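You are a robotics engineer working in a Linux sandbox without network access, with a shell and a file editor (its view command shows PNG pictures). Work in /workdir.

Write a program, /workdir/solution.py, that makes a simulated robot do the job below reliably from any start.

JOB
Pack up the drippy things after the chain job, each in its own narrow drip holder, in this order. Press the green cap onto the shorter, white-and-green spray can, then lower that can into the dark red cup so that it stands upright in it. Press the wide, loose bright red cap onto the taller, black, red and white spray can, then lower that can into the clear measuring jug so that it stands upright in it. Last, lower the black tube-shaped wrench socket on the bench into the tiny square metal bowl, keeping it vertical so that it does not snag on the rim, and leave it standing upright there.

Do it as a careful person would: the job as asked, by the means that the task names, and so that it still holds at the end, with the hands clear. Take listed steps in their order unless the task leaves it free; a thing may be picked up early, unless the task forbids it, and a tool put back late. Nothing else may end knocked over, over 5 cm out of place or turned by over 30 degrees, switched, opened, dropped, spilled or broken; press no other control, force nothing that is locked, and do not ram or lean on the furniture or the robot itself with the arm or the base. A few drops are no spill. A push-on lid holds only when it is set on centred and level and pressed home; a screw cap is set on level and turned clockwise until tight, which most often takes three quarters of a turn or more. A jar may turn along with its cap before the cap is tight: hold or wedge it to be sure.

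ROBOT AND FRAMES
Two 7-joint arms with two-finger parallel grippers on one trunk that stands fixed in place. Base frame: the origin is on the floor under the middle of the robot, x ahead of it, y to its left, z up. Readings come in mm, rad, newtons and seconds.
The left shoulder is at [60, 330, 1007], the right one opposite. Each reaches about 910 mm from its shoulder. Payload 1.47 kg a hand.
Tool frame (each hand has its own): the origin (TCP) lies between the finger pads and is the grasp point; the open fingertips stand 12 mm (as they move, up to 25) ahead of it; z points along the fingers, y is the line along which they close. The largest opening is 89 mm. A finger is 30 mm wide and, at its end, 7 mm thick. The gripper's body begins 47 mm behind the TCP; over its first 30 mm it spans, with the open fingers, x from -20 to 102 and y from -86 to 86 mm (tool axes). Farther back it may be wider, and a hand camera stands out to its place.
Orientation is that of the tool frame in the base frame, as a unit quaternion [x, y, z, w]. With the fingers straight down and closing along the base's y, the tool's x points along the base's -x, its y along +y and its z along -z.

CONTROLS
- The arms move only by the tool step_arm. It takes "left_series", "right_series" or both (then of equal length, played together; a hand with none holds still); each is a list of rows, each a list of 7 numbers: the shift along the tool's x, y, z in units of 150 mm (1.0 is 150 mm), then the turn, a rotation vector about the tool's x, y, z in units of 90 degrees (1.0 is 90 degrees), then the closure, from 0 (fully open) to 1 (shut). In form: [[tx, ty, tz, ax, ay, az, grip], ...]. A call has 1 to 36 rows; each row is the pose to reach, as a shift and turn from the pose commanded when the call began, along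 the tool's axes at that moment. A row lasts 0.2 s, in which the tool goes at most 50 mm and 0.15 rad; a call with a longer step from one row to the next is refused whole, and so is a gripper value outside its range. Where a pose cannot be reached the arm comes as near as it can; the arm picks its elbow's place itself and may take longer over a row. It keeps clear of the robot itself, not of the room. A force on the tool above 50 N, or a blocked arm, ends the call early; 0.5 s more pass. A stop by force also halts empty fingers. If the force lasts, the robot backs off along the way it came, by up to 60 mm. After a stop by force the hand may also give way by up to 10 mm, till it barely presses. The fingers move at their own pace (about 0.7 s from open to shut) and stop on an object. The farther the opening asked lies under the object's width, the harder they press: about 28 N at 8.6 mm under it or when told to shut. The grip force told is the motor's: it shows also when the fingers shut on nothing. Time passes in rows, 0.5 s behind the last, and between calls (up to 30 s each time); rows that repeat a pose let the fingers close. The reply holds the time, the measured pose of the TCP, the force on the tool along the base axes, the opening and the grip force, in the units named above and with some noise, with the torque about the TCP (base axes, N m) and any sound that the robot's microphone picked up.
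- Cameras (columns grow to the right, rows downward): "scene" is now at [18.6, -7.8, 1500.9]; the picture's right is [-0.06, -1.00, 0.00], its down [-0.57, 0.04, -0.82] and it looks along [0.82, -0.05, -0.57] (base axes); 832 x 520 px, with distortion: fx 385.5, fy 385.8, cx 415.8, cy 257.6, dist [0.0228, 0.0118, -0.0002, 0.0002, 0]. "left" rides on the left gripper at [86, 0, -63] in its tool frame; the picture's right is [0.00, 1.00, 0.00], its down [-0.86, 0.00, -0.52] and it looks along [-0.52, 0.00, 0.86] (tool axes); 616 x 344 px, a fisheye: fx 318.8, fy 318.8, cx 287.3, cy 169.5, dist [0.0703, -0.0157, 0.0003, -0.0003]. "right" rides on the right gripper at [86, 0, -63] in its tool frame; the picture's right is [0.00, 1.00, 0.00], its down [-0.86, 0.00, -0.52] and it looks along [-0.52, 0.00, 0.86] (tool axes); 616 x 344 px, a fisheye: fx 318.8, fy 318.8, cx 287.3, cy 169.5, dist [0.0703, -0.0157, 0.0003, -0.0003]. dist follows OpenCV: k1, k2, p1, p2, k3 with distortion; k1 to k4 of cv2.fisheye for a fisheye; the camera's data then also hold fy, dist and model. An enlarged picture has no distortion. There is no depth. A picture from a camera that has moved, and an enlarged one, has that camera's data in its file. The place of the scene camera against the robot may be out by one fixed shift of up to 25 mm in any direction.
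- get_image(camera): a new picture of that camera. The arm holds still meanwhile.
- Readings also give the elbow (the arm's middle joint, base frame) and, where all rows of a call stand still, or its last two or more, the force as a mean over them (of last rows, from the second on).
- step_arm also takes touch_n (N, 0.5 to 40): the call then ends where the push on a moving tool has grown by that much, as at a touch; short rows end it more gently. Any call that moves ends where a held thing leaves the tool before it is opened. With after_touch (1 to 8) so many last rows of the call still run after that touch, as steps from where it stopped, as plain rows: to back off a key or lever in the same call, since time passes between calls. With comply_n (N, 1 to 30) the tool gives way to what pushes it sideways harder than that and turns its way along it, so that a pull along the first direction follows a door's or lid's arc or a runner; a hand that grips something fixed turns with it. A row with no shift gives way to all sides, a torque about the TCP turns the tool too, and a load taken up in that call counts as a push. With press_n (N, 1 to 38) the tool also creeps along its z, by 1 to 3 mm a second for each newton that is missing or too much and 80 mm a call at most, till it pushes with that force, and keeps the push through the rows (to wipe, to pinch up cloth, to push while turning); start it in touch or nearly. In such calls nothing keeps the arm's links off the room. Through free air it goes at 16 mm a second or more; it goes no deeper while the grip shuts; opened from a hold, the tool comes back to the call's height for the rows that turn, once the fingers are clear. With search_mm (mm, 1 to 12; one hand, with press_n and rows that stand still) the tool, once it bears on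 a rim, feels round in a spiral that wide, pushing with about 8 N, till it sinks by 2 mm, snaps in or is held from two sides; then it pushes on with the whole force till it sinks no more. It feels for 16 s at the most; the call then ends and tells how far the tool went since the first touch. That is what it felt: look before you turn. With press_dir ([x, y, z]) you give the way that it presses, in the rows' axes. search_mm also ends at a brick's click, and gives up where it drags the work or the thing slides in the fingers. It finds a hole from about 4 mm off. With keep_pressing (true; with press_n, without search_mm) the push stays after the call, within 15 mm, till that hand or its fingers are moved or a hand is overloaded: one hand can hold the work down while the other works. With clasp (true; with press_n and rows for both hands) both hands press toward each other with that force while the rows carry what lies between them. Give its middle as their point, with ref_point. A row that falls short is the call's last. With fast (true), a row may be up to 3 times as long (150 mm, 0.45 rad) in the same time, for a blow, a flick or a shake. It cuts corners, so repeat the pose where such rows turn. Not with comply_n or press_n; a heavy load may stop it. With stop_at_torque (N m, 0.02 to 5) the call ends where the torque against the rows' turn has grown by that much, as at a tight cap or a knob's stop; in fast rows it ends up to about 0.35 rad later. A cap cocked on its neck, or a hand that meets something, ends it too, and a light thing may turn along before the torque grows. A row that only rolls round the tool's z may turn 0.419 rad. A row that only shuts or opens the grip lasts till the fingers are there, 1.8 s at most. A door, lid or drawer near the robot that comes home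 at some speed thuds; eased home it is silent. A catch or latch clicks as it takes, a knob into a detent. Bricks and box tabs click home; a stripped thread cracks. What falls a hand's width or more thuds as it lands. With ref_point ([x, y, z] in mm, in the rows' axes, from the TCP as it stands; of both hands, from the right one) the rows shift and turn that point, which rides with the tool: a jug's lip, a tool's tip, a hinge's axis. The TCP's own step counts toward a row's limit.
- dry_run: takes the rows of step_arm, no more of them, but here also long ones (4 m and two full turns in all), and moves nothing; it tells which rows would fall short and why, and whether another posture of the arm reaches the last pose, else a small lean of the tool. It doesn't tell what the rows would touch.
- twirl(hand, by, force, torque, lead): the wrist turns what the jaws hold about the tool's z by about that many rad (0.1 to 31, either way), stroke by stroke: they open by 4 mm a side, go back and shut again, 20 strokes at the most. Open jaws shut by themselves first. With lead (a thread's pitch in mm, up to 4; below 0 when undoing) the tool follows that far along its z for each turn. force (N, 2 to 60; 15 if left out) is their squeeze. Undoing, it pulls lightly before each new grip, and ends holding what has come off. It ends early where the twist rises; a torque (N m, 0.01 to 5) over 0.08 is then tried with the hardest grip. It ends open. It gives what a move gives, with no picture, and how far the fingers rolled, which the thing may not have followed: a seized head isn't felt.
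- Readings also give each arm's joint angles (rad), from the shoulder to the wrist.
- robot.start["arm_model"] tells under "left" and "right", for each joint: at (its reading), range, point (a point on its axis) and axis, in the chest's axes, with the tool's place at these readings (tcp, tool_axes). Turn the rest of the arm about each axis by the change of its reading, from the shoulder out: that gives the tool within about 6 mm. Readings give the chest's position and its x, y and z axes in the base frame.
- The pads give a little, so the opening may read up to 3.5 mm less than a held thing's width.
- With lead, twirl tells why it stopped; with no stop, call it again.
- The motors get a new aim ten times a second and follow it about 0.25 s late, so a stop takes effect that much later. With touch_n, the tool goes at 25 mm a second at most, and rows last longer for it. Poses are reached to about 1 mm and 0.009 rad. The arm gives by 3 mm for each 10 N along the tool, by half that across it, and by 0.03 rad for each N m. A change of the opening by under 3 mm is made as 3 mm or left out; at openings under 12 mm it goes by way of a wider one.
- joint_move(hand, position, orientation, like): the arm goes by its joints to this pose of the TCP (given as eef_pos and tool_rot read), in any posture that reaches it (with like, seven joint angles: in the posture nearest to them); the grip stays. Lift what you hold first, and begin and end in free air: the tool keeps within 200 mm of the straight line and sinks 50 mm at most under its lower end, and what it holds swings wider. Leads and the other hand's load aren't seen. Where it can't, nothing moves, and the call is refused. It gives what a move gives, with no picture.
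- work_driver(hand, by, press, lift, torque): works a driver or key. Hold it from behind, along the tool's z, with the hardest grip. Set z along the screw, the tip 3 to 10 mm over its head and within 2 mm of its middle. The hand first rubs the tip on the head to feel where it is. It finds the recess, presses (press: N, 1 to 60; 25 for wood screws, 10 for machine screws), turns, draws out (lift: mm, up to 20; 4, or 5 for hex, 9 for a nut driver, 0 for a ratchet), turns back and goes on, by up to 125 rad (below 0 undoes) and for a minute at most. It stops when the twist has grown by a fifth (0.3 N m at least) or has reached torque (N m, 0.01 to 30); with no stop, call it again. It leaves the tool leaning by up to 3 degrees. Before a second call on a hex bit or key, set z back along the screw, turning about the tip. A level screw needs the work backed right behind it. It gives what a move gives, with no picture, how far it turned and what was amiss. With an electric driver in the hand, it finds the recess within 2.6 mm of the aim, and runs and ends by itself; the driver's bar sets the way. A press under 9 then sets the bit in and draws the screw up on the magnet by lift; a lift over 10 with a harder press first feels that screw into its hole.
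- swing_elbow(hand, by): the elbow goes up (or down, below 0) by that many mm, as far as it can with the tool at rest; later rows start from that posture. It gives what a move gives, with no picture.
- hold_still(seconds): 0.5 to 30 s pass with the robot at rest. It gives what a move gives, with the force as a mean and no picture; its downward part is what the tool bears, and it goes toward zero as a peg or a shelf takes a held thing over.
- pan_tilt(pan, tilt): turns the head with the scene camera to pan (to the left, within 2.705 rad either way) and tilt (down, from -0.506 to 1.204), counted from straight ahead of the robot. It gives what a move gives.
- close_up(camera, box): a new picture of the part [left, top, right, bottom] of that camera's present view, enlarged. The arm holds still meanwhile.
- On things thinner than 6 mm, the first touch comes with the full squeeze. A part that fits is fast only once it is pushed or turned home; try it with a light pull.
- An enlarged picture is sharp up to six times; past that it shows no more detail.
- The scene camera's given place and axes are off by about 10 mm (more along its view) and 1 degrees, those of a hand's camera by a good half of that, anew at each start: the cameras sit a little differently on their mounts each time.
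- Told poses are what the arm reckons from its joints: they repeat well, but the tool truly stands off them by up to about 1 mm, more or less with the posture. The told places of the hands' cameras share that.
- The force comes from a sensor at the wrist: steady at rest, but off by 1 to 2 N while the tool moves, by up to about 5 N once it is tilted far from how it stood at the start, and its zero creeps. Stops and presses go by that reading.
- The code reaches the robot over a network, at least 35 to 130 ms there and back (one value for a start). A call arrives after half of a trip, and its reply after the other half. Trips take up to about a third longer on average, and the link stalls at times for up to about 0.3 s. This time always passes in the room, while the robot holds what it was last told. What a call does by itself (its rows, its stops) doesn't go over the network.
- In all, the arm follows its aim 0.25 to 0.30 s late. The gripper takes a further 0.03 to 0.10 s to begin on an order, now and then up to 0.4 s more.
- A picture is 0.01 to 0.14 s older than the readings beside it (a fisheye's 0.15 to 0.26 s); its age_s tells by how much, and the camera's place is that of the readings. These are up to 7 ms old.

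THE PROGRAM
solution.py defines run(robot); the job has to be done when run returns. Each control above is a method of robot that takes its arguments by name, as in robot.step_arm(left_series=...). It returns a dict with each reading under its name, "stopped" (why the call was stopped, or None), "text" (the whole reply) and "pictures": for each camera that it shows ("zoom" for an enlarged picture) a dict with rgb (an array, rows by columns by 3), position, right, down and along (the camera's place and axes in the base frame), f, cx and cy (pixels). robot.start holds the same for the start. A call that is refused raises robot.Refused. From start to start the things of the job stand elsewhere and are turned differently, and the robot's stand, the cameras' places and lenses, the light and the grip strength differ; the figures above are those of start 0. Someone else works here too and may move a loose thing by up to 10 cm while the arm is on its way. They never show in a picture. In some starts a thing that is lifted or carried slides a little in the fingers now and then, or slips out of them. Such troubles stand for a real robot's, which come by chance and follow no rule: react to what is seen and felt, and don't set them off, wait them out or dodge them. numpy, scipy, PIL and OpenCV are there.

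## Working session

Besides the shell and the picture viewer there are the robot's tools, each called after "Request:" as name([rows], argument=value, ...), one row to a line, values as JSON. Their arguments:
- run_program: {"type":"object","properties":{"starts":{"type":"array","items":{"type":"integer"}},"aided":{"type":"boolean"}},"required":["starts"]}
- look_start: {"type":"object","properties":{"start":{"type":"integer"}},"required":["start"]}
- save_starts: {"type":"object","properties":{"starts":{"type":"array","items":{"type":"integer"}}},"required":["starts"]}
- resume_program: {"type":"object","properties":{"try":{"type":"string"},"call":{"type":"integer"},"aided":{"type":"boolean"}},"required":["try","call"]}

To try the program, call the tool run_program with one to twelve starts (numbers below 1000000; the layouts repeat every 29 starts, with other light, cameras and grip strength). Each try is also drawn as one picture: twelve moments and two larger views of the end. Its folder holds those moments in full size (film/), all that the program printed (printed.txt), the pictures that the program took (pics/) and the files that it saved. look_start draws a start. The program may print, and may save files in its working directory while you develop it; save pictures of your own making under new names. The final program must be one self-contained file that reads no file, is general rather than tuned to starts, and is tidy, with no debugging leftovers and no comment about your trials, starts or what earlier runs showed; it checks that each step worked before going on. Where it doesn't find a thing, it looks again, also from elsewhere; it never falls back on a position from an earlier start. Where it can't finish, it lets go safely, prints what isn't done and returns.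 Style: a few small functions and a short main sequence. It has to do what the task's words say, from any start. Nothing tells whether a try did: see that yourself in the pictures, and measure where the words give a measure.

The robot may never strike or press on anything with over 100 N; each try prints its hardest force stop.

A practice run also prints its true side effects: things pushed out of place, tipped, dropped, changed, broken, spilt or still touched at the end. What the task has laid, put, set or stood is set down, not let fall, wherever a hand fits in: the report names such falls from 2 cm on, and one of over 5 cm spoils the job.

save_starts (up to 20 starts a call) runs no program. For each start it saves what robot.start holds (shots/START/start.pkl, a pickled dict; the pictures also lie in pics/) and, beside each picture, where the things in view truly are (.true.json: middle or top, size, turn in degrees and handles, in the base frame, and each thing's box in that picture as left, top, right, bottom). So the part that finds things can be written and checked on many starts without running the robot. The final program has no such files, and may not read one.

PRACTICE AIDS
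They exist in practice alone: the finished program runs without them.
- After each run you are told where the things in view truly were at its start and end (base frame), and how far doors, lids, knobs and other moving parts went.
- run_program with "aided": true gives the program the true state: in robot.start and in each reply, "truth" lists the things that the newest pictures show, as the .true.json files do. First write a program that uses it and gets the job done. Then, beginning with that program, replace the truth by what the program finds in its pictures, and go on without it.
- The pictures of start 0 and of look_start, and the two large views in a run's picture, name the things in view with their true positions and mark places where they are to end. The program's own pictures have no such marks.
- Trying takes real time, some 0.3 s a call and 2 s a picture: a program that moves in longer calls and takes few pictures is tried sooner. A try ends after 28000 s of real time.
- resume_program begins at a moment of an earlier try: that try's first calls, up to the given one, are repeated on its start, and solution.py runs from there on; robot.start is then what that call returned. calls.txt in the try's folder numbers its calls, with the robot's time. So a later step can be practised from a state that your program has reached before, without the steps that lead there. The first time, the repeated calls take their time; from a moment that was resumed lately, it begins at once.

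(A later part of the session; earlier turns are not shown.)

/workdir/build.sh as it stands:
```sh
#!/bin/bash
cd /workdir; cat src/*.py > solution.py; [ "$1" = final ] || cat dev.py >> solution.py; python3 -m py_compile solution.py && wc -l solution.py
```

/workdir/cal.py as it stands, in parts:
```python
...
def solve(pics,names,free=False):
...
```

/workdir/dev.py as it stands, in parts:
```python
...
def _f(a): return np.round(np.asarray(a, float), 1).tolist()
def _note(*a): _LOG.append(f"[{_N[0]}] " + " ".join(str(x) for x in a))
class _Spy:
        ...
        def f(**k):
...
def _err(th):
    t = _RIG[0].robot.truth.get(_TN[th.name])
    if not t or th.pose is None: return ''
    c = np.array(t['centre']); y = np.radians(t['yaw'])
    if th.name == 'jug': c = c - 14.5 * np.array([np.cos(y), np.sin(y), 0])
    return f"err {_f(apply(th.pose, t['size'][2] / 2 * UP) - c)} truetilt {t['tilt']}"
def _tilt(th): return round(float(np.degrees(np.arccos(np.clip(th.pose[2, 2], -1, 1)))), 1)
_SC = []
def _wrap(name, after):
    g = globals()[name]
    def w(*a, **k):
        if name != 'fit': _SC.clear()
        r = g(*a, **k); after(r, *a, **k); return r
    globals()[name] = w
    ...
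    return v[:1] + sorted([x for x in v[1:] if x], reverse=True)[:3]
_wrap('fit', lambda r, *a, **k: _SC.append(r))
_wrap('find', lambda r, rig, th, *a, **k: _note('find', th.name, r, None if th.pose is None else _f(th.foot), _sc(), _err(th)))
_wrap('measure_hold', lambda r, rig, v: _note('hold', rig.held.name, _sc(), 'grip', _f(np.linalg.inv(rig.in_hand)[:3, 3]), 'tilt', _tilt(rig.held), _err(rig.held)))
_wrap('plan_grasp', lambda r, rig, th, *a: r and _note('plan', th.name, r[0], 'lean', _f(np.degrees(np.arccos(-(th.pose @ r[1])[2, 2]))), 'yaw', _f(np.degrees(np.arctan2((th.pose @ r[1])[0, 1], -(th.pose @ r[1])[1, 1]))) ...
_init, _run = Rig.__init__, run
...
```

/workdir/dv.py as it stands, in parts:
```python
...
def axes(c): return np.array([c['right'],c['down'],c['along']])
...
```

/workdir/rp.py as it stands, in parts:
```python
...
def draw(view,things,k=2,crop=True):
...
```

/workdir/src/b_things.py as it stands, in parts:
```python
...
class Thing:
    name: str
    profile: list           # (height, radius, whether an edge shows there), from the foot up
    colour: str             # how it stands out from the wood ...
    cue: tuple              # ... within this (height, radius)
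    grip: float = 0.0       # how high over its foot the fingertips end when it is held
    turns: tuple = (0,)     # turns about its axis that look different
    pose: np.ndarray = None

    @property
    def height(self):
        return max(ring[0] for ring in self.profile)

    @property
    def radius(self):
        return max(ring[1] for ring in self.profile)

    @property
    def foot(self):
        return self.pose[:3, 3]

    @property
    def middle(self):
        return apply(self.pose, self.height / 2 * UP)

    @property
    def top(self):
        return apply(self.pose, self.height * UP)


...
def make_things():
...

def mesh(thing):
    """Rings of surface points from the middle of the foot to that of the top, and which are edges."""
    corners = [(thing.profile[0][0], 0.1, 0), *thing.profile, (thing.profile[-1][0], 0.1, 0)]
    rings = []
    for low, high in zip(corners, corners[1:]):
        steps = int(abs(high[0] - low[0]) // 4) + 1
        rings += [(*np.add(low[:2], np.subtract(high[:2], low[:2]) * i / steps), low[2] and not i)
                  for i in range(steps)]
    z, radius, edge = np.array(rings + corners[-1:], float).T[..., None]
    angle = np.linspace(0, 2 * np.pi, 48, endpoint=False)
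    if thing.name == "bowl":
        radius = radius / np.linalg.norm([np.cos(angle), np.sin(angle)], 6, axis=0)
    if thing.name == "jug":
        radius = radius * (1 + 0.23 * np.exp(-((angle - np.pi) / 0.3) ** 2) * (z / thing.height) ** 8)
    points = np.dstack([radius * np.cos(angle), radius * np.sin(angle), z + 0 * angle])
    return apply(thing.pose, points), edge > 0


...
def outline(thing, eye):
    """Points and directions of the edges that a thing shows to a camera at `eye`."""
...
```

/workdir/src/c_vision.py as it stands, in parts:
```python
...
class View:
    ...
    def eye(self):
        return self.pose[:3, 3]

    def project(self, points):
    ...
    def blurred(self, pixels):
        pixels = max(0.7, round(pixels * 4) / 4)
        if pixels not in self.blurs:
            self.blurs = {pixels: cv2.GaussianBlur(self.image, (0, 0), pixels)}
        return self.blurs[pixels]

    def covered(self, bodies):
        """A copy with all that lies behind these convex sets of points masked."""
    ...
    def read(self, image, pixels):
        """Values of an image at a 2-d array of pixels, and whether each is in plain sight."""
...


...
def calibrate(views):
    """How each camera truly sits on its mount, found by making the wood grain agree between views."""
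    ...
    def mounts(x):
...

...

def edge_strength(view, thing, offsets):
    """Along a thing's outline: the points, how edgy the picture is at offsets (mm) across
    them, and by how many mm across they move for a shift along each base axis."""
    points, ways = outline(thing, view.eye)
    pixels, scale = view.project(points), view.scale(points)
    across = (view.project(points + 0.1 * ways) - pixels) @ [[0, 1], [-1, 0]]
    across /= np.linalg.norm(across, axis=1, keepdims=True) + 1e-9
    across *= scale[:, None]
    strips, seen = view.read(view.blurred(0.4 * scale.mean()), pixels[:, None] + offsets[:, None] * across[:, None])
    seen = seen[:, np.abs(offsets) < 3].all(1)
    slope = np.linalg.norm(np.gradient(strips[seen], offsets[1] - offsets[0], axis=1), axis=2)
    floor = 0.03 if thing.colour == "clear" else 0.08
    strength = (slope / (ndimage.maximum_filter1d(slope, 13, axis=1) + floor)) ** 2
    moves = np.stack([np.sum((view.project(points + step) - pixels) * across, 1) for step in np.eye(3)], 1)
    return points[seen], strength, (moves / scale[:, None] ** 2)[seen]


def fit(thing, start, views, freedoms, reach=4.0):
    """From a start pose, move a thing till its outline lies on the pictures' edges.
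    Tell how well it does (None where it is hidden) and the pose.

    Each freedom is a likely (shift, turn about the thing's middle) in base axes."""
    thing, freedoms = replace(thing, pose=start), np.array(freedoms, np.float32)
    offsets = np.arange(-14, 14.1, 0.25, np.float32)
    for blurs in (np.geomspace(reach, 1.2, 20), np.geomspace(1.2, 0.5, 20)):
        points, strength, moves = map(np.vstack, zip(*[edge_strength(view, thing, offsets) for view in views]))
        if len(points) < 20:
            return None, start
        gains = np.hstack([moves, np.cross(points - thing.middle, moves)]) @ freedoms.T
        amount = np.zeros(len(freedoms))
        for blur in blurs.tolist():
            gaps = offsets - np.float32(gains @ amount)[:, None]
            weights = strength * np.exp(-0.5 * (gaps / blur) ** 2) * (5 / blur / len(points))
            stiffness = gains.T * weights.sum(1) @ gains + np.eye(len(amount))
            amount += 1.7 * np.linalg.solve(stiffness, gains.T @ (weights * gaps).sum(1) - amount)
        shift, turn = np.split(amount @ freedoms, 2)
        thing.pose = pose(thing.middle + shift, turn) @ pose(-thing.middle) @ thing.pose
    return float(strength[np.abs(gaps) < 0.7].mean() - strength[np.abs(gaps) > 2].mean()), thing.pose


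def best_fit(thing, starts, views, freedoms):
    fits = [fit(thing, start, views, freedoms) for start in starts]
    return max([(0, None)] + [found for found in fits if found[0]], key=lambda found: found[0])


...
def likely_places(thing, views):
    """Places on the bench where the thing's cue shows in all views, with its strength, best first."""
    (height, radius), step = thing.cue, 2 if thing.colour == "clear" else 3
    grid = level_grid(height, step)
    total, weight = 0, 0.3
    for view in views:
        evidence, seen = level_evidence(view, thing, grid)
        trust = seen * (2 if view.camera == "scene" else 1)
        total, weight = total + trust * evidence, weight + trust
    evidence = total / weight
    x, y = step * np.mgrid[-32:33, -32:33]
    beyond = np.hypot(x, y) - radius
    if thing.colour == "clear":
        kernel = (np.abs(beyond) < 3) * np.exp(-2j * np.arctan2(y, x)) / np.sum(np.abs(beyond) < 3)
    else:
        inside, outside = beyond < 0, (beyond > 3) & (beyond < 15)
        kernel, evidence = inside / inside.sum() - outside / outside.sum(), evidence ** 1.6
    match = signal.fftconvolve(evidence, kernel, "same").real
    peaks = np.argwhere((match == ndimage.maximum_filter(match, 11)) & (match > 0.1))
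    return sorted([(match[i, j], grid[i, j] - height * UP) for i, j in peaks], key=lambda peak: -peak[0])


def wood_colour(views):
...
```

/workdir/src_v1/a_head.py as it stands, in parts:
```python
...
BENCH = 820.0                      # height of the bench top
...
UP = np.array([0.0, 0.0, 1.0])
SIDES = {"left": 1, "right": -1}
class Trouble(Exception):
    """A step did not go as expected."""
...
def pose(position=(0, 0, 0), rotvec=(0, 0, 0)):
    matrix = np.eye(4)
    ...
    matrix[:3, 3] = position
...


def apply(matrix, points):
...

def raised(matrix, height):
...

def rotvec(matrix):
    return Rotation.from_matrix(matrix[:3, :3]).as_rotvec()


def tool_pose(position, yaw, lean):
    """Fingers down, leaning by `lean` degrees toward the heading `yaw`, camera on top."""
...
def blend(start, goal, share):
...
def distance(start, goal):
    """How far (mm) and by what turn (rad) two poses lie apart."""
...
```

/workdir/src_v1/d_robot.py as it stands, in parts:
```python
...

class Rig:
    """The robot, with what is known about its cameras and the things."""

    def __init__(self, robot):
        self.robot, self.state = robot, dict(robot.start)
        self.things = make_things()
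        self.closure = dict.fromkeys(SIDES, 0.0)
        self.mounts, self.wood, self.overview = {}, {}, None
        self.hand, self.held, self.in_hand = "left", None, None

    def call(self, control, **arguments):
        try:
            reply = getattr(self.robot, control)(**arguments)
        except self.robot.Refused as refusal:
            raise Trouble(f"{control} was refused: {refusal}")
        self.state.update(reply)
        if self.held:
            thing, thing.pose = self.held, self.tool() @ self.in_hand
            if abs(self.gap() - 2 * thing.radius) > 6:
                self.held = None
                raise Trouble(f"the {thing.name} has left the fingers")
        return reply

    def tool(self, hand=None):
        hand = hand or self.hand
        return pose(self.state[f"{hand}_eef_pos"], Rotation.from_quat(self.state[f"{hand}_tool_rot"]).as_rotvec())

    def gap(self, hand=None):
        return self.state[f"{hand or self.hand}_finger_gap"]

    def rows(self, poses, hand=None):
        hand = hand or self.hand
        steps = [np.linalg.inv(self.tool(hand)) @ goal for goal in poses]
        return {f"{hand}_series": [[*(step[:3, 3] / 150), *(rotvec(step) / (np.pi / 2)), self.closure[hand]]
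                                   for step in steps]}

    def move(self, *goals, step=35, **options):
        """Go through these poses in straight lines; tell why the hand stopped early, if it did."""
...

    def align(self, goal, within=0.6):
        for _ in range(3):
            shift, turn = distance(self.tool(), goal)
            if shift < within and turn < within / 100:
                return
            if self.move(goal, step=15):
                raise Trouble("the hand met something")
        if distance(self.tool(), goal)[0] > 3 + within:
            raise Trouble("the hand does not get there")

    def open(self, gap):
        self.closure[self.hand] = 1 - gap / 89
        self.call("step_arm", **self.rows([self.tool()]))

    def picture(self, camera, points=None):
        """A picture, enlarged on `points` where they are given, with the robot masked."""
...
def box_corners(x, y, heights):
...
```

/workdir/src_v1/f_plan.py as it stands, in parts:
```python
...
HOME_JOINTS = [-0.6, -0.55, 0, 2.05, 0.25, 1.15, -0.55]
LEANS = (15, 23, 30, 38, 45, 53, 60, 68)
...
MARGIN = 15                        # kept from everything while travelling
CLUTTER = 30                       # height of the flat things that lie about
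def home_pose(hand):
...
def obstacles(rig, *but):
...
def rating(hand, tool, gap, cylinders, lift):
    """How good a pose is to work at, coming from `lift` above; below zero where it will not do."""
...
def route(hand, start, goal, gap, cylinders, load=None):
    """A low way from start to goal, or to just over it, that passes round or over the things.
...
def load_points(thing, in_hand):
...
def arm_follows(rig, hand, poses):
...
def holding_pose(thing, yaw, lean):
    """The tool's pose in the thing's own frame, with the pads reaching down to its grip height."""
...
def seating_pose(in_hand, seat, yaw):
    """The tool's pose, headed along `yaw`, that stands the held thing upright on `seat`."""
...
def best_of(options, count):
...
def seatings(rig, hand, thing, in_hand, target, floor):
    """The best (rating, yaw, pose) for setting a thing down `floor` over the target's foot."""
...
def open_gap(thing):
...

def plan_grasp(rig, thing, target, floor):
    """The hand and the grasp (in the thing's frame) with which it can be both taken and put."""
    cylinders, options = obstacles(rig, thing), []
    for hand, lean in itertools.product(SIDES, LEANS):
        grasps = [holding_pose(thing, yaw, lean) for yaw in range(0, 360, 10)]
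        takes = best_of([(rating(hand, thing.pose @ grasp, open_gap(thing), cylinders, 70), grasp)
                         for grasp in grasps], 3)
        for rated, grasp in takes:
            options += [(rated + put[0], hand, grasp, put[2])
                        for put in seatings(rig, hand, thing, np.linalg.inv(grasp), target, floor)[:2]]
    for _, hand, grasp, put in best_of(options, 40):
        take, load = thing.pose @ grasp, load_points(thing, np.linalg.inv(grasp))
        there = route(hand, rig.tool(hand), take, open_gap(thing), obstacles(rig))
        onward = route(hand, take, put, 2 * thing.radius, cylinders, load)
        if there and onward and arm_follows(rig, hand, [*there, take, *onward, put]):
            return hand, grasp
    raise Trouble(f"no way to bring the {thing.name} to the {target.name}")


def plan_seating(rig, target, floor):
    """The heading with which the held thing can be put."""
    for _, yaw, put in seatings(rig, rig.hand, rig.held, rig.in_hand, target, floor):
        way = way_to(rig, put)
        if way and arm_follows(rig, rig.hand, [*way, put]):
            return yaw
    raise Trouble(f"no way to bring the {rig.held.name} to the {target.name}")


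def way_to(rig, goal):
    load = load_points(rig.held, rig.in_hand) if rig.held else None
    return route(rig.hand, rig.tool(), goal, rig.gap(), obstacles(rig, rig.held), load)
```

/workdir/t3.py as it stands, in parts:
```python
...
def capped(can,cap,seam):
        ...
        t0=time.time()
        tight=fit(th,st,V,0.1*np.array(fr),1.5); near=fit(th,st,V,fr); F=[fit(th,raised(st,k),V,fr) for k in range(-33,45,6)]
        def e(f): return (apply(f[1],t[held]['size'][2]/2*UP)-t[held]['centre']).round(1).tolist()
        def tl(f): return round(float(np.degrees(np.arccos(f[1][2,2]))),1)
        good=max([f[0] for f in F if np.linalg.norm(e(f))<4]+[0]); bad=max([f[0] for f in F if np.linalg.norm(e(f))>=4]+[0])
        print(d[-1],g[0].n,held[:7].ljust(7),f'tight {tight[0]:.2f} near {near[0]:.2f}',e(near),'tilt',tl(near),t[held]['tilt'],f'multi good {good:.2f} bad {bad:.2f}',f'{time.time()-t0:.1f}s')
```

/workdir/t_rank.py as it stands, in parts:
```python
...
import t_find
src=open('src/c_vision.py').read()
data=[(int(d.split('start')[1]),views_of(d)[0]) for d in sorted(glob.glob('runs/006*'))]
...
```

```bash
cd /workdir && python3 - <<'EOF'
s=open('src/c_vision.py').read()
a=s.index("def edge_strength("); b=s.index("def best_fit")
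s=s[:a]+'''def edge_strength(view, thing, offsets):
    """Along a thing's outline: the points, how much of its length each shows, how edgy the picture is at
    offsets (mm) across them, and by how many mm across they move for a shift along each base axis."""
    points, ways = outline(thing, view.eye)
    pixels, scale = view.project(points), view.scale(points)[:, None]
    across = (view.project(points + ways / np.linalg.norm(ways, axis=1, keepdims=True)) - pixels) @ [[0, 1], [-1, 0]]
    shown = np.linalg.norm(across, axis=1, keepdims=True) / scale + 1e-9
    across /= shown
    strips, seen = view.read(view.blurred(0.4 * scale.mean()), pixels[:, None] + offsets[:, None] * across[:, None])
    seen = seen[:, np.abs(offsets) < 3].all(1)
    slope = np.linalg.norm(np.gradient(strips[seen], offsets[1] - offsets[0], axis=1), axis=2)
    floor = 0.03 if thing.colour == "clear" else 0.08
    strength = (slope / (ndimage.maximum_filter1d(slope, 13, axis=1) + floor)) ** 2
    moves = np.stack([np.sum((view.project(points + step) - pixels) * across, 1) for step in np.eye(3)], 1)
    return points[seen], np.minimum(shown[seen], 1), strength, (moves / scale ** 2)[seen]


def fit(thing, start, views, freedoms, reach=4.0):
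    """From a start pose, move a thing till its outline lies on the pictures' edges.
    Tell how well it does (None where it is hidden) and the pose.

    Each freedom is a likely (shift, turn about the thing's middle) in base axes."""
    thing, freedoms = replace(thing, pose=start), np.array(freedoms)
    offsets = np.arange(-14, 14.1, 0.25, np.float32)
    for blurs in (np.geomspace(reach, 1.2, 20), np.geomspace(1.2, 0.5, 20)):
        points, shown, strength, moves = map(np.vstack, zip(*[edge_strength(view, thing, offsets) for view in views]))
        if shown.sum() < 20:
            return None, start
        strength *= shown / shown.mean()
        gains = np.hstack([moves, np.cross(points - thing.middle, moves)]) @ freedoms.T
        amount = np.zeros(len(freedoms))
        for blur in blurs.tolist():
            gaps = offsets - np.float32(gains @ amount)[:, None]
            weights = strength * np.exp(-0.5 * (gaps / blur) ** 2) * (5 / blur / len(points))
            stiffness = gains.T * weights.sum(1) @ gains + np.eye(len(amount))
            amount += 1.7 * np.linalg.solve(stiffness, gains.T @ (weights * gaps).sum(1) - amount)
        shift, turn = np.split(amount @ freedoms, 2)
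        thing.pose = pose(thing.middle + shift, turn) @ pose(-thing.middle) @ thing.pose
    return float(strength[np.abs(gaps) < 0.7].mean() - strength[np.abs(gaps) > 2].mean()), thing.pose


'''+s[b:]
open('src/c_vision.py','w').write(s)
s=open('t3.py').read()
s=s.replace("F=[fit(th,raised(st,k),V,fr) for k in range(-33,45,6)]","F=[fit(th,pose(tool[:3,3],np.radians(a)*y)@pose(-tool[:3,3])@raised(st,k),V,fr) for k in range(-33,45,6) for a in (-4,0,4)]")
s=s.replace("tight=fit(th,st,V,0.1*np.array(fr),1.5); ","").replace("tight {tight[0]:.2f} ","")
open('t3.py','w').write(s)
EOF
python3 t3.py
```

```text
1 52 green c near 0.29 [-1.1, 0.4, 2.3] tilt 0.4 0 multi good 0.30 bad 0.26 0.5s
1 56 green c near 0.29 [-1.1, 0.3, 1.7] tilt 0.2 1 multi good 0.28 bad 0.23 0.5s
1 90 short c near 0.26 [-0.6, 1.1, 0.0] tilt 0.1 0 multi good 0.26 bad 0.19 1.3s
1 94 short c near 0.19 [-0.2, -0.1, -0.4] tilt 0.7 0 multi good 0.19 bad 0.18 1.3s
1 122 red cap near 0.40 [1.7, 0.5, -1.1] tilt 0.4 0 multi good 0.40 bad 0.11 0.6s
1 126 red cap near 0.40 [2.3, 0.5, -1.2] tilt 0.1 3 multi good 0.41 bad 0.20 0.6s
1 162 tall ca near 0.26 [0.4, 0.8, -0.6] tilt 0.2 0 multi good 0.26 bad 0.20 0.8s
1 166 tall ca near 0.20 [2.9, 0.7, -0.2] tilt 0.9 1 multi good 0.20 bad 0.16 0.7s
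1 193 socket  near 0.32 [-0.4, 0.5, 0.6] tilt 0.3 1 multi good 0.32 bad 0.24 0.4s
1 197 socket  near 0.18 [-0.5, 0.5, 0.1] tilt 0.1 1 multi good 0.17 bad 0.20 0.4s
2 50 green c near 0.33 [-0.4, -0.0, -0.1] tilt 0.6 0 multi good 0.36 bad 0.25 0.3s
2 54 green c near 0.32 [-0.2, 0.5, 0.5] tilt 0.8 0 multi good 0.33 bad 0.22 0.3s
2 91 short c near 0.26 [-1.0, 0.3, 0.1] tilt 0.5 0 multi good 0.26 bad 0.23 0.7s
2 95 short c near 0.23 [-1.2, 0.2, 0.0] tilt 1.2 1 multi good 0.23 bad 0.15 0.7s
2 125 red cap near 0.33 [-0.2, 0.9, -0.3] tilt 0.2 0 multi good 0.32 bad 0.36 0.4s
2 129 red cap near 0.34 [-0.1, 0.6, 0.7] tilt 0.3 1 multi good 0.34 bad 0.35 0.3s
2 165 tall ca near 0.24 [0.9, 0.8, -1.3] tilt 0.2 0 multi good 0.24 bad 0.18 0.8s
2 169 tall ca near 0.24 [1.2, 0.9, -0.3] tilt 0.5 1 multi good 0.26 bad 0.18 0.9s
2 201 socket  near 0.35 [-0.3, 0.1, -0.1] tilt 0.5 0 multi good 0.36 bad 0.23 0.5s
2 205 socket  near 0.07 [4.7, -2.2, -0.7] tilt 0.5 1 multi good 0.16 bad 0.19 0.5s
4 50 green c near 0.23 [-1.6, -0.0, 1.3] tilt 0.1 0 multi good 0.24 bad 0.22 0.4s
4 54 green c near 0.14 [-3.1, 1.7, 0.3] tilt 0.2 1 multi good 0.16 bad 0.17 0.4s
4 64 green c near 0.22 [0.4, 1.1, -1.8] tilt 0.4 1 multi good 0.24 bad 0.14 0.5s
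4 68 green c near 0.18 [-1.9, 0.2, 0.9] tilt 0.3 1 multi good 0.24 bad 0.17 0.4s
4 101 short c near 0.22 [-0.8, 0.1, -0.6] tilt 0.5 1 multi good 0.23 bad 0.19 0.8s
4 105 short c near 0.24 [-1.7, 0.2, -0.2] tilt 1.1 1 multi good 0.24 bad 0.25 0.8s
4 133 red cap near 0.30 [-0.4, 0.7, -0.4] tilt 0.1 0 multi good 0.31 bad 0.14 0.3s
4 137 red cap near 0.33 [-0.4, 0.2, -0.0] tilt 0.1 0 multi good 0.33 bad 0.18 0.3s
4 170 tall ca near 0.23 [0.4, 0.6, -1.5] tilt 0.2 1 multi good 0.24 bad 0.18 0.8s
4 174 tall ca near 0.22 [0.8, -0.3, -1.5] tilt 0.0 1 multi good 0.23 bad 0.21 0.8s
4 200 socket  near 0.35 [0.0, 0.7, -0.4] tilt 0.3 1 multi good 0.35 bad 0.23 0.5s
4 204 socket  near 0.26 [-0.5, 0.0, -0.1] tilt 0.1 1 multi good 0.26 bad 0.22 0.4s
5 51 green c near 0.32 [0.2, -0.8, 0.7] tilt 0.2 0 multi good 0.35 bad 0.17 0.5s
5 55 green c near 0.23 [0.5, -0.5, 0.0] tilt 0.1 0 multi good 0.25 bad 0.20 0.5s
5 88 short c near 0.09 [-1.0, -0.7, 0.1] tilt 0.1 3 multi good 0.10 bad 0.12 0.8s
5 92 short c near 0.15 [1.0, -1.4, -2.7] tilt 1.0 3 multi good 0.16 bad 0.20 0.9s
5 97 short c near 0.13 [-2.3, -0.4, -2.8] tilt 0.8 5 multi good 0.13 bad 0.19 0.8s
5 101 short c near 0.14 [3.0, -1.1, -2.5] tilt 0.3 3 multi good 0.21 bad 0.22 0.9s
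```

```bash
cd /workdir && python3 - <<'EOF'
s=open('t3.py').read()
s=s.replace("f'{time.time()-t0:.1f}s')","[(e(f),tl(f)) for f in F if f[0]==bad][:1])\n        if d[-1]=='5' and 'can' in held or (d[-1],g[0].n) in (('4',54),('2',205)): b=max(F,key=lambda f:f[0]); ims+=[draw(v,[replace(th,pose=b[1])],3) for v in V]")
s=s.replace("rng=","ims=[];rng=")+"\nsheet(ims,4)\n"
s=s.replace("        print(d[-1]","        if bad>0.85*good: print(d[-1]")
open('t3.py','w').write(s)
EOF
python3 t3.py
```

```text
1 52 green c near 0.29 [-1.1, 0.4, 2.3] tilt 0.4 0 multi good 0.30 bad 0.26 [([-2.1, 0.5, 3.4], 3.3)]
1 94 short c near 0.19 [-0.2, -0.1, -0.4] tilt 0.7 0 multi good 0.19 bad 0.18 [([-3.3, 0.4, 3.0], 2.4)]
1 197 socket  near 0.18 [-0.5, 0.5, 0.1] tilt 0.1 1 multi good 0.17 bad 0.20 [([-4.2, 1.8, 47.4], 0.1)]
2 91 short c near 0.26 [-1.0, 0.3, 0.1] tilt 0.5 0 multi good 0.26 bad 0.23 [([-2.5, 0.5, 3.7], 1.7)]
2 125 red cap near 0.33 [-0.2, 0.9, -0.3] tilt 0.2 0 multi good 0.32 bad 0.36 [([1.1, 0.3, 45.1], 4.4)]
2 129 red cap near 0.34 [-0.1, 0.6, 0.7] tilt 0.3 1 multi good 0.34 bad 0.35 [([1.7, 0.0, 49.1], 4.7)]
2 205 socket  near 0.07 [4.7, -2.2, -0.7] tilt 0.5 1 multi good 0.16 bad 0.19 [([0.8, -0.7, 42.8], 3.5)]
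4 50 green c near 0.23 [-1.6, -0.0, 1.3] tilt 0.1 0 multi good 0.24 bad 0.22 [([-3.0, 0.4, 3.1], 4.0)]
4 54 green c near 0.14 [-3.1, 1.7, 0.3] tilt 0.2 1 multi good 0.16 bad 0.17 [([-3.7, 2.2, 11.9], 3.7)]
4 105 short c near 0.24 [-1.7, 0.2, -0.2] tilt 1.1 1 multi good 0.24 bad 0.25 [([-3.5, -0.0, 2.1], 3.0)]
4 174 tall ca near 0.22 [0.8, -0.3, -1.5] tilt 0.0 1 multi good 0.23 bad 0.21 [([1.2, -0.1, 17.0], 1.9)]
5 88 short c near 0.09 [-1.0, -0.7, 0.1] tilt 0.1 3 multi good 0.10 bad 0.12 [([-3.7, -0.4, -2.7], 3.5)]
5 92 short c near 0.15 [1.0, -1.4, -2.7] tilt 1.0 3 multi good 0.16 bad 0.20 [([0.7, -1.2, -5.5], 1.8)]
5 97 short c near 0.13 [-2.3, -0.4, -2.8] tilt 0.8 5 multi good 0.13 bad 0.19 [([1.2, -0.7, -7.0], 0.0)]
5 101 short c near 0.14 [3.0, -1.1, -2.5] tilt 0.3 3 multi good 0.21 bad 0.22 [([1.2, -0.9, -6.7], 2.3)]
```

View /workdir/my/m.png

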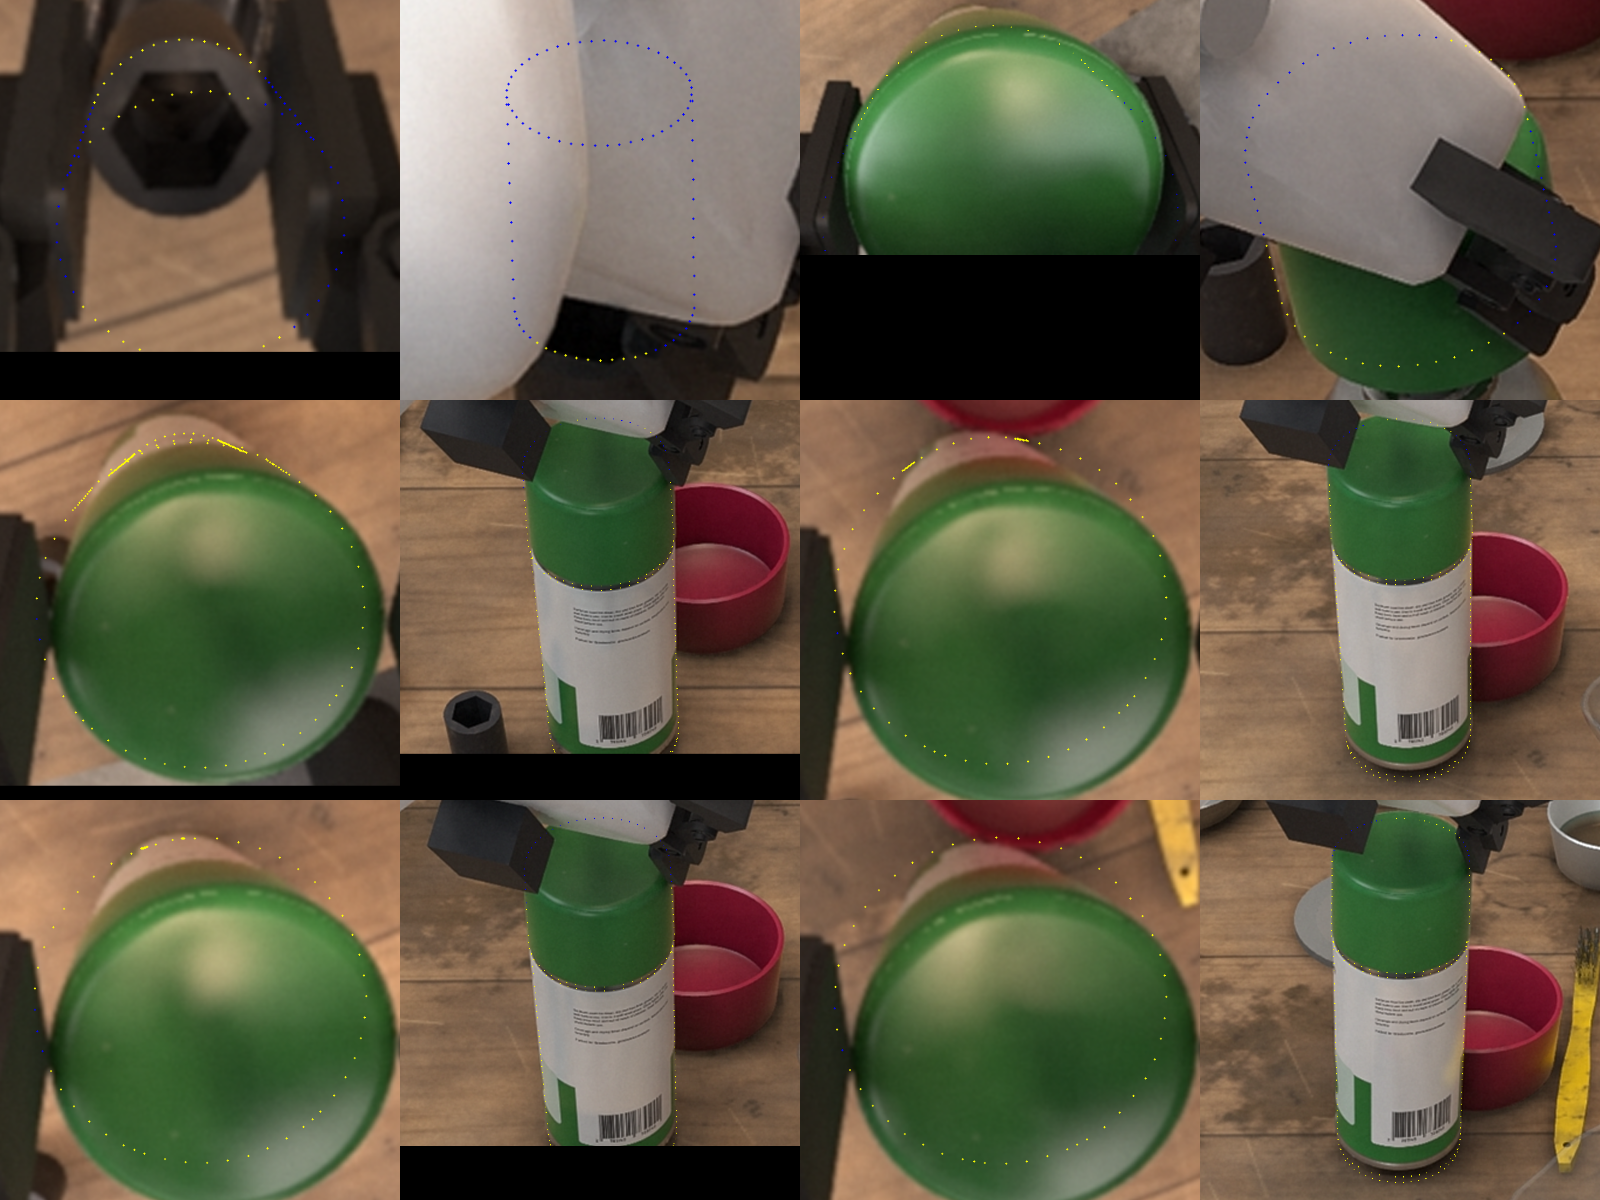

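```bash
cd /workdir && python3 - <<'EOF'
s=open('src/c_vision.py').read()
s=s.replace("""    return float(strength[np.abs(gaps) < 0.7].mean() - strength[np.abs(gaps) > 2].mean()), thing.pose
""","""    contrast = strength[np.abs(gaps) < 0.7].mean() - strength[np.abs(gaps) > 2].mean()
    return float(contrast * shown.sum() / (shown.sum() + 10)), thing.pose
""")
s=s.replace('''"""Places on the bench where the thing's cue shows in all views, with its strength, best first."""''','''"""Places on the bench where the thing's cue shows in all views, the likeliest first."""''')
s=s.replace("""    return sorted([(match[i, j], grid[i, j] - height * UP) for i, j in peaks], key=lambda peak: -peak[0])""",
"""    return [grid[i, j] - height * UP for i, j in sorted(peaks, key=lambda peak: -match[tuple(peak)])]""")
open('src/c_vision.py','w').write(s)

s=open('src/b_things.py').read()
s=s.replace("""    pose: np.ndarray = None
""","""    pose: np.ndarray = None
    missing: bool = True
""")
s=s.replace("""def mesh(thing):""",'''def capped(can, cap, seam):
    profile = can.profile[:3] + [(seam + z, radius, edge) for z, radius, edge in cap.profile]
    return replace(can, profile=profile, colour=cap.colour, cue=(seam + cap.cue[0], cap.cue[1]))


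def mesh(thing):''')
open('src/b_things.py','w').write(s)

s=open('src/a_head.py').read()
s=s.replace("""def rotvec(matrix):""","""def swung(matrix, point, turn):
    return pose(point, turn) @ pose(-point) @ matrix


def apart(here, there):
    \"\"\"The level distance between two points.\"\"\"
    return np.linalg.norm((here - there)[:2])


def rotvec(matrix):""")
open('src/a_head.py','w').write(s)

s=open('src/d_robot.py').read()
a=s.index("class Rig:"); b=s.index("    def tool(self")
s=s[:a]+'''class Rig:
    """The robot, with what is known about its cameras and the things."""

    def __init__(self, robot):
        self.robot, self.state = robot, dict(robot.start)
        self.things, self.surveys = make_things(), 0
        self.mounts, self.wood, self.overview = {}, {}, None
        self.closure, self.hand = dict.fromkeys(SIDES, 0.0), "left"
        self.held, self.in_hand, self.taken_from = None, None, None
        self.snapped = False

    def call(self, control, **arguments):
        try:
            reply = getattr(self.robot, control)(**arguments)
        except self.robot.Refused as refusal:
            raise Trouble(f"{control} was refused: {refusal}")
        self.state.update(reply)
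        self.snapped |= "snap" in reply.get("heard", "")
        if self.held:
            thing, thing.pose = self.held, self.tool() @ self.in_hand
            if abs(self.gap() - 2 * thing.radius) > 6:
                self.held, thing.missing, thing.pose = None, True, pose((*thing.middle[:2], BENCH))
                raise Trouble(f"the {thing.name} has left the fingers")
        return reply

'''+s[b:]
s=s.replace('''    def rows(self''','''    def force(self):
        return np.array(self.state[f"{self.hand}_ft_force"])

    def rows(self''')
a=s.index("    def align("); b=s.index("    def open(")
s=s[:a]+'''    def glide(self, *goals, step=35):
        if self.move(*goals, step=step):
            raise Trouble("the hand met something")

    def align(self, goal, within=1.0):
        for _ in range(3):
            shift, turn = distance(self.tool(), goal)
            if shift < within and turn < within / 70:
                return
            self.glide(goal, step=15)
        if distance(self.tool(), goal)[0] > 3 + within:
            raise Trouble("the hand does not get there")

'''+s[b:]
open('src/d_robot.py','w').write(s)
EOF
cat > src/e_find.py <<'EOF'
# ---------------------------------------------------------------- finding the things

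ON_BENCH = [(20, 0, 0, 0, 0, 0), (0, 20, 0, 0, 0, 0), (0, 0, 0, 0, 0, 0.5)]
LIKELY, SURE = 0.09, 0.17          # how well an outline has to fit
LOOKOUTS = [(540, 400, 1200, 30, 31), (620, 290, 1100, 0, 10), (600, 120, 1200, -10, 40), (560, 130, 1100, -70, 31)]
LOOKOUT_SHIFTS = [(0, 0, 0), (60, 70, 30), (-50, -40, 50)]


def views_of(rig, thing, views):
    """The views with what stands before the thing masked."""
    def depth(other, view):
        return np.inf if other.missing else np.linalg.norm(other.top - view.eye)

    solid = [other for other in rig.things.values() if other.colour != "clear"]
    return [view.covered(mesh(other)[0] for other in solid if depth(other, view) < depth(thing, view))
            for view in views]


def updated(old, new):
    """Two measures that nearly agree are averaged."""
    return blend(old, new, 0.5) if old is not None and distance(old, new)[0] < 4 else new


def search(thing, places, views):
    """The best fit of the thing standing at one of these places."""
    turns = [np.radians(turn) * UP for turn in thing.turns]
    score, found = best_fit(thing, [pose(place, turn) for place in places for turn in turns[:3]], views, ON_BENCH)
    if score > LIKELY / 2 and turns[3:]:
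        return best_fit(thing, [pose(found[:3, 3], turn) for turn in turns], views, ON_BENCH)
    return score, found


def find(rig, thing, views, within=np.inf):
    """Put the thing where these views show it, at most `within` from where it was, or mark it missing."""
    views, last = views_of(rig, thing, views), thing.pose
    stayed, best = (0, None) if last is None else fit(thing, last, views, ON_BENCH)
    score = (stayed or 0) * (1 if thing.missing else 1.3)
    if score < SURE:
        places = [place for place in likely_places(thing, views) if last is None or apart(place, thing.foot) < within]
        match, found = search(thing, places[:8], views)
        if match > max(score, LIKELY):
            score, best = match, found
    if score > LIKELY:
        thing.pose, thing.missing = updated(last, best), False
    elif stayed is not None:
        thing.missing = True


def bench_pictures(rig):
    return [rig.picture("scene", box_corners((420, 920), (y - 220, y + 220), (0, 110))) for y in (-350, 0, 350)]


def hand_pictures(rig, hand, shift):
    rig.hand, views = hand, []
    for x, y, z, yaw, lean in LOOKOUTS:
        rig.glide(tool_pose(np.add((x, y, z), shift) * (1, SIDES[hand], 1), SIDES[hand] * yaw, lean))
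        rig.call("hold_still", seconds=0.5)
        views.append(rig.picture(hand))
    rig.glide(home_pose(hand))
    return views


def survey(rig):
    """Look over the bench with all cameras, each time from other places, and find everything."""
    shift, rig.surveys = LOOKOUT_SHIFTS[rig.surveys % len(LOOKOUT_SHIFTS)], rig.surveys + 1
    views = bench_pictures(rig) + hand_pictures(rig, "left", shift) + hand_pictures(rig, "right", shift)
    if not rig.mounts:
        rig.mounts = calibrate(views)
        for view in (rig.overview, *views):
            view.pose = view.pose @ rig.mounts[view.camera]
        rig.wood = {camera: wood_colour([view for view in views if view.camera == camera]) for camera in rig.mounts}
    for view in views:
        view.wood = rig.wood[view.camera]
    for thing in rig.things.values():
        find(rig, thing, views)


def look(rig, thing):
    """Check from close by where a thing is, and how the held one sits in the fingers."""
    rig.call("hold_still", seconds=0.5)
    before = thing.foot.copy()
    region = box_corners(before[0] + [-90, 90], before[1] + [-110, 110], (0, thing.top[2] - BENCH))
    if rig.held:
        region = np.vstack([region, *mesh(rig.held)[0], *mesh(rig.held)[0] - 45 * UP])
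    views = [rig.picture(rig.hand), rig.picture("scene", region)]
    if rig.held:
        measure_hold(rig, views)
    if thing is not rig.held:
        find(rig, thing, views, within=130)
        if thing.missing or apart(thing.foot, before) > 12:
            raise Trouble(f"the {thing.name} is not where it was")


def measure_hold(rig, views):
    """A held thing can slide down the pads and swing between them."""
    thing, tool = rig.held, rig.tool()
    views, (x, y, z, tcp) = views_of(rig, thing, views), tool[:3].T
    swings = [(*np.cross(turn, thing.middle - tcp), *turn) for turn in (0.02 * y, 0.005 * np.cross(y, UP))]
    freedoms = [(*3 * x, 0, 0, 0), (*0.5 * y, 0, 0, 0), (*3 * z, 0, 0, 0), *swings]
    stayed, best = fit(thing, thing.pose, views, freedoms)
    starts = [swung(raised(thing.pose, -drop), tcp, swing * y)
              for drop in np.arange(0, thing.height - thing.grip + 5, 6) for swing in (-0.07, 0, 0.07)]
    score, found = best_fit(thing, starts, views, freedoms)
    if score > 1.3 * (stayed or 0):
        stayed, best = score, found
    if (stayed or 0) > 1.3 * LIKELY:
        thing.pose = updated(thing.pose, best)
        rig.in_hand = np.linalg.inv(tool) @ thing.pose


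EOF
python3 - <<'EOF'
s=open('/workdir/src/f_plan.py').read()
a=s.index("def plan_grasp("); b=s.index("def plan_seating(")
s=s[:a]+'''def grasp_options(rig, thing, target, floor):
    """Hands and poses with which a thing may be both taken and put, the best first."""
    cylinders, options = obstacles(rig, thing), []
    for hand, lean in itertools.product(SIDES, LEANS):
        grasps = [holding_pose(thing, yaw, lean) for yaw in range(0, 360, 10)]
        takes = best_of([(rating(hand, thing.pose @ grasp, open_gap(thing), cylinders, 70), grasp)
                         for grasp in grasps], 3)
        for rated, grasp in takes:
            options += [(rated + put[0], hand, grasp, put[2])
                        for put in seatings(rig, hand, thing, np.linalg.inv(grasp), target, floor)[:2]]
    return best_of(options, 40)


def plan_grasp(rig, thing, target, floor):
    """The hand and its pose for taking a thing so that it can then be put."""
    for _, hand, grasp, put in grasp_options(rig, thing, target, floor):
        take, load = thing.pose @ grasp, load_points(thing, np.linalg.inv(grasp))
        there = route(hand, rig.tool(hand), take, open_gap(thing), obstacles(rig))
        onward = route(hand, take, put, 2 * thing.radius, obstacles(rig, thing), load)
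        if there and onward and arm_follows(rig, hand, [*there, take, *onward, put]):
            return hand, take
    raise Trouble(f"no way to bring the {thing.name} to the {target.name}")


'''+s[b:]
s=s.replace('''def way_to(rig, goal):''','''def plan_press(rig, cap):
    """The pose in which the shut fingertips touch the middle of a cap."""
    tools = [tool_pose(cap.top, yaw, lean) @ pose((13, 0, -24.5)) for yaw in range(-90, 91, 15) for lean in LEANS]
    options = [(rating(rig.hand, raised(tool, 8), 0, obstacles(rig), 30) - 20 * tool[2, 2], tool) for tool in tools]
    for _, tool in best_of(options, 10):
        way = way_to(rig, tool)
        if way and arm_follows(rig, rig.hand, [*way, tool]):
            return tool
    raise Trouble(f"no way to press on the {cap.name}")


def way_to(rig, goal):''')
open('/workdir/src/f_plan.py','w').write(s)
EOF
cat > src/g_skills.py <<'EOF'
# ---------------------------------------------------------------- handling

def travel(rig, *goals):
    """Go to the first goal that can be reached, or as low over it as keeps clear of everything."""
    for goal in goals:
        way = way_to(rig, goal)
        if way:
            rig.glide(*way)
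            return rig.align(way[-1], within=3)
    raise Trouble("no free way")


def park(rig):
    if distance(rig.tool(), home_pose(rig.hand))[0] > 20:
        travel(rig, home_pose(rig.hand))


def look_over(rig, tool, thing, above_middle=0):
    """Draw back from a pose till the hand's camera has the thing's top by that angle over its middle, and look."""
    offset, heading = apply(tool, (86, 0, -63)) - thing.top, np.cross(UP, tool[:3, 1])
    slant = np.arccos(-tool[2, 2]) + np.radians(above_middle - 31)
    back = np.clip(offset @ heading + offset[2] * np.tan(slant), 0, 200)
    travel(rig, *[pose(-share * back * heading) @ tool for share in (1, 0.7, 0.4, 0)])
    look(rig, thing)


def pick(rig, thing, target, floor):
    """Take a thing, lift it, and make sure that it has come along and is held deep enough."""
    rig.hand, take = plan_grasp(rig, thing, target, floor)
    planned = thing.middle
    rig.open(open_gap(thing))
    look_over(rig, raised(take, 80), thing)
    travel(rig, pose(thing.middle - planned) @ take)
    look(rig, thing)
    take = pose(thing.middle - planned) @ take
    rig.align(raised(take, rig.tool()[2, 3] - take[2, 3]), within=2)
    if rig.move(take, step=10, touch_n=4):
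        raise Trouble(f"the hand met something beside the {thing.name}")
    rig.align(take)
    empty = rig.force()
    rig.open(0)
    if abs(rig.gap() - 2 * thing.radius) > 4:
        rig.open(open_gap(thing))
        raise Trouble(f"the {thing.name} is not between the fingers")
    rig.held, rig.in_hand, rig.taken_from = thing, np.linalg.inv(rig.tool()) @ thing.pose, replace(thing)
    rig.in_hand[1, 3] = 0
    deep = np.linalg.inv(rig.in_hand)[2, 3]
    rig.glide(raised(rig.tool(), CLUTTER + MARGIN), step=20)
    look(rig, thing)
    if np.linalg.inv(rig.in_hand)[2, 3] - deep > 0.4 * (thing.height - thing.grip):
        set_down(rig)
        raise Trouble(f"the {thing.name} has slid in the fingers")


def lower(rig, put):
    """Go straight down to a pose, till the held thing touches its seat."""
    start = rig.tool()
    rig.snapped = False
    touched = rig.move(raised(put, 8), step=10, touch_n=4) or rig.move(raised(put, -12), step=2.5, touch_n=3)
    if not touched or rig.tool()[2, 3] - put[2, 3] > 9:
        rig.glide(start, step=15)
        raise Trouble(f"the {rig.held.name} has not come down on its seat")


def bring(rig, thing, target, floor):
    """Carry a thing upright over the target, and lower it till its foot rests `floor` over the target's."""
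    if rig.held is not thing:
        pick(rig, thing, target, floor)
    yaw, depth = plan_seating(rig, target, floor), target.height - floor

    def put(height=0):
        return seating_pose(rig.in_hand, target.foot + (floor + height) * UP, yaw)

    look_over(rig, put(depth + MARGIN), target, 14)
    travel(rig, put())
    look(rig, target)
    rig.align(put(depth + 8))
    lower(rig, put())


def let_go(rig, height):
    thing, rig.held = rig.held, None
    thing.pose = pose((*thing.foot[:2], height))
    rig.open(open_gap(thing))


def set_down(rig):
    """Stand the held thing where it was taken from."""
    spot = rig.taken_from
    put = seating_pose(rig.in_hand, spot.foot, plan_seating(rig, spot, 0))
    travel(rig, put)
    lower(rig, put)
    let_go(rig, spot.foot[2])


def push(rig, force, free):
    """Push down with a force, giving way sideways; `free` is the force read in free air."""
    sideways = 0.6 * (rig.force() - free) * (1, 1, 0)
    return rig.call("step_arm", **rig.rows([pose(sideways) @ rig.tool()] * 5), press_n=force,
                    press_dir=list(-rig.tool()[2, :3]))["stopped"]


def push_till_snap(rig, forces):
    free = rig.force() * (1, 1, 0)
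    for force in forces:
        if rig.snapped or push(rig, force, free):
            break
    push(rig, 1.5, free)


def press_with_fingertips(rig, cap):
    look_over(rig, raised(rig.tool(), 80), cap)
    rig.open(0)
    touch = plan_press(rig, cap)
    travel(rig, touch)
    rig.align(raised(touch, 8))
    if not rig.move(raised(touch, -6), step=3, touch_n=3):
        raise Trouble(f"the {cap.name} is not on its can")
    push_till_snap(rig, range(8, 39, 5))


def put_on_cap(rig, cap, can, seam):
    """Seat the cap with what force the grip can bear; if that does not snap it on, press on its top."""
    if not stands_on(rig, cap, can, seam):
        bring(rig, cap, can, seam)
        push_till_snap(rig, range(4, 21, 4))
        let_go(rig, can.foot[2] + seam)
        can.pose[:2, 3] = cap.foot[:2]
    if not rig.snapped:
        press_with_fingertips(rig, cap)
    if not rig.snapped:
        raise Trouble(f"the {cap.name} has not snapped on")
    rig.things[can.name] = capped(can, rig.things.pop(cap.name), seam)


def stand_in(rig, thing, holder, floor):
    bring(rig, thing, holder, floor)
    let_go(rig, holder.foot[2] + floor)
    look_over(rig, raised(rig.tool(), 80), thing)


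# ---------------------------------------------------------------- the job

STEPS = [(put_on_cap, "green cap", "short can", 130), (stand_in, "short can", "cup", 4),
         (put_on_cap, "red cap", "tall can", 147.5), (stand_in, "tall can", "jug", 3),
         (stand_in, "socket", "bowl", 3)]
ROUNDS = 16


def stands_on(rig, thing, target, floor):
    if thing is rig.held or thing.missing or target.missing:
        return False
    return (apart(thing.foot, target.foot) < target.radius - thing.radius + 5 and thing.pose[2, 2] > 0.99
            and abs(thing.foot[2] - target.foot[2] - floor) < 8)


def open_steps(rig):
    """The steps that do not hold yet, that of the held thing first. A cap that is on is part of its can."""
    steps = [(skill, rig.things[name], rig.things[target], floor)
             for skill, name, target, floor in STEPS if name in rig.things]
    return sorted([step for step in steps if step[0] is put_on_cap or not stands_on(rig, *step[1:])],
                  key=lambda step: step[1] is not rig.held)


def get_ready(rig):
    for hand in SIDES:
        home = home_pose(hand)
        rig.call("joint_move", hand=hand, position=list(home[:3, 3]), like=HOME_JOINTS,
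                 orientation=list(Rotation.from_matrix(home[:3, :3]).as_quat()))
    rig.call("pan_tilt", pan=0, tilt=0.8)
    rig.overview = rig.picture("scene")


def take_stock(rig):
    """See where everything is now; search with the hands' cameras for what the head does not find."""
    if not rig.overview:
        get_ready(rig)
    if rig.mounts:
        if not rig.held:
            park(rig)
        views = bench_pictures(rig)
        for thing in rig.things.values():
            if thing is not rig.held:
                find(rig, thing, views, within=130)
    if any(thing.missing for thing in rig.things.values()):
        clear_hands(rig)
        survey(rig)


def clear_hands(rig):
    if rig.held:
        set_down(rig)
    park(rig)


def do_step(rig, skill, thing, target, floor):
    for needed in (thing, target):
        if needed.missing:
            raise Trouble(f"the {needed.name} is not found")
    skill(rig, thing, target, floor)


def run(robot):
    rig = Rig(robot)
    for _ in range(ROUNDS):
        try:
            take_stock(rig)
            if not open_steps(rig):
                break
            do_step(rig, *open_steps(rig)[0])
        except Trouble as trouble:
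            print(trouble)
    try:
        clear_hands(rig)
    except Trouble as trouble:
        print(trouble)
    for _, thing, target, _ in open_steps(rig):
        print(f"not done: {thing.name} to {target.name}")
EOF
python3 - <<'EOF'
s=open('/workdir/dev.py').read()
s=s.replace("_wrap('fit', lambda r, *a, **k: _SC.append(r))","_wrap('fit', lambda r, *a, **k: _SC.append(r[0]))")
s=s.replace("_note('find', th.name, r, None","_note('find', th.name, 'MISSING' if th.missing else '', None")
s=s.replace("-(th.pose @ r[1])[2, 2]","-r[1][2, 2]").replace("(th.pose @ r[1])[0, 1], -(th.pose @ r[1])[1, 1]","r[1][0, 1], -r[1][1, 1]")
s=s.replace("""    return f"err {_f(apply(th.pose, t['size'][2] / 2 * UP) - c)} truetilt {t['tilt']}\"""","""    return f"err {_f(apply(th.pose, t['size'][2] / 2 * UP) - c)} truetilt {t['tilt']}" + (f" yawerr {(np.degrees(rotvec(th.pose)[2] - y) + 180) % 360 - 180:.0f}" if th.name == 'jug' else '')""")
open('/workdir/dev.py','w').write(s)
EOF
./build.sh
```

```text
1062 solution.py
```

```bash
cd /workdir && python3 - <<'EOF'
s=open('src/b_things.py').read()
s=s.replace("""    missing: bool = True
""","""    missing: bool = True
    parts: tuple = ()       # of a capped can: the can and the cap
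""")
s=s.replace("cue=(seam + cap.cue[0], cap.cue[1]))","cue=(seam + cap.cue[0], cap.cue[1]), parts=(can, cap))")
open('src/b_things.py','w').write(s)
s=open('src/g_skills.py').read()
s=s.replace("""    rig.glide(raised(rig.tool(), CLUTTER + MARGIN), step=20)
    look(rig, thing)
""","""    rig.glide(raised(rig.tool(), CLUTTER + MARGIN), step=20)
    rig.call("hold_still", seconds=0.5)
    if thing.parts and (empty - rig.force())[2] < 1.2:
        come_apart(rig, thing)
    look(rig, thing)
""")
s=s.replace('''def lower(rig, put):''','''def come_apart(rig, thing):
    """The hand has lifted a cap without its can."""
    can, cap = thing.parts
    can.pose = rig.taken_from.pose
    rig.held, rig.in_hand = cap, rig.in_hand @ pose((thing.height - cap.height) * UP)
    rig.things.update({can.name: can, cap.name: cap})
    raise Trouble(f"the {cap.name} has come off")


def lower(rig, put):''')
open('src/g_skills.py','w').write(s)
EOF
./build.sh
cat > sm.py <<'EOF'
# short summary of aided runs: troubles, big errors, snap forces, final state
import sys,glob,re,pickle,numpy as np
for d in sorted(glob.glob(f'/workdir/runs/{sys.argv[1]}*'),key=lambda d:int(d.split('start')[1])):
    L=open(d+'/log.txt').read().split('\n'); print('==',d.split('/')[-1],L[-2], 'snaps',[re.search(r'gap (\S+) (\S*)',l).groups() for l in L if ' snap [' in l],'plans',[' '.join(l.split()[-5:]).replace('lean ','').replace('yaw ','').replace('.0','') for l in L if ' plan ' in l])
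    for l in L:
        m=re.search(r'err \[(.*?)\]',l); e=np.array(eval(m.group(1))) if m else np.zeros(3)
        y=re.search(r'yawerr (\S+)',l)
        if 'TROUBLE' in l or 'MISSING' in l or ' dry ' in l or 'Error' in l or np.hypot(*e[:2])>3 or abs(e[2])>5 or (y and abs(float(y.group(1)))>10) or "short by" in l: print('   ',l[:190])
EOF
```

```text
1075 solution.py
```

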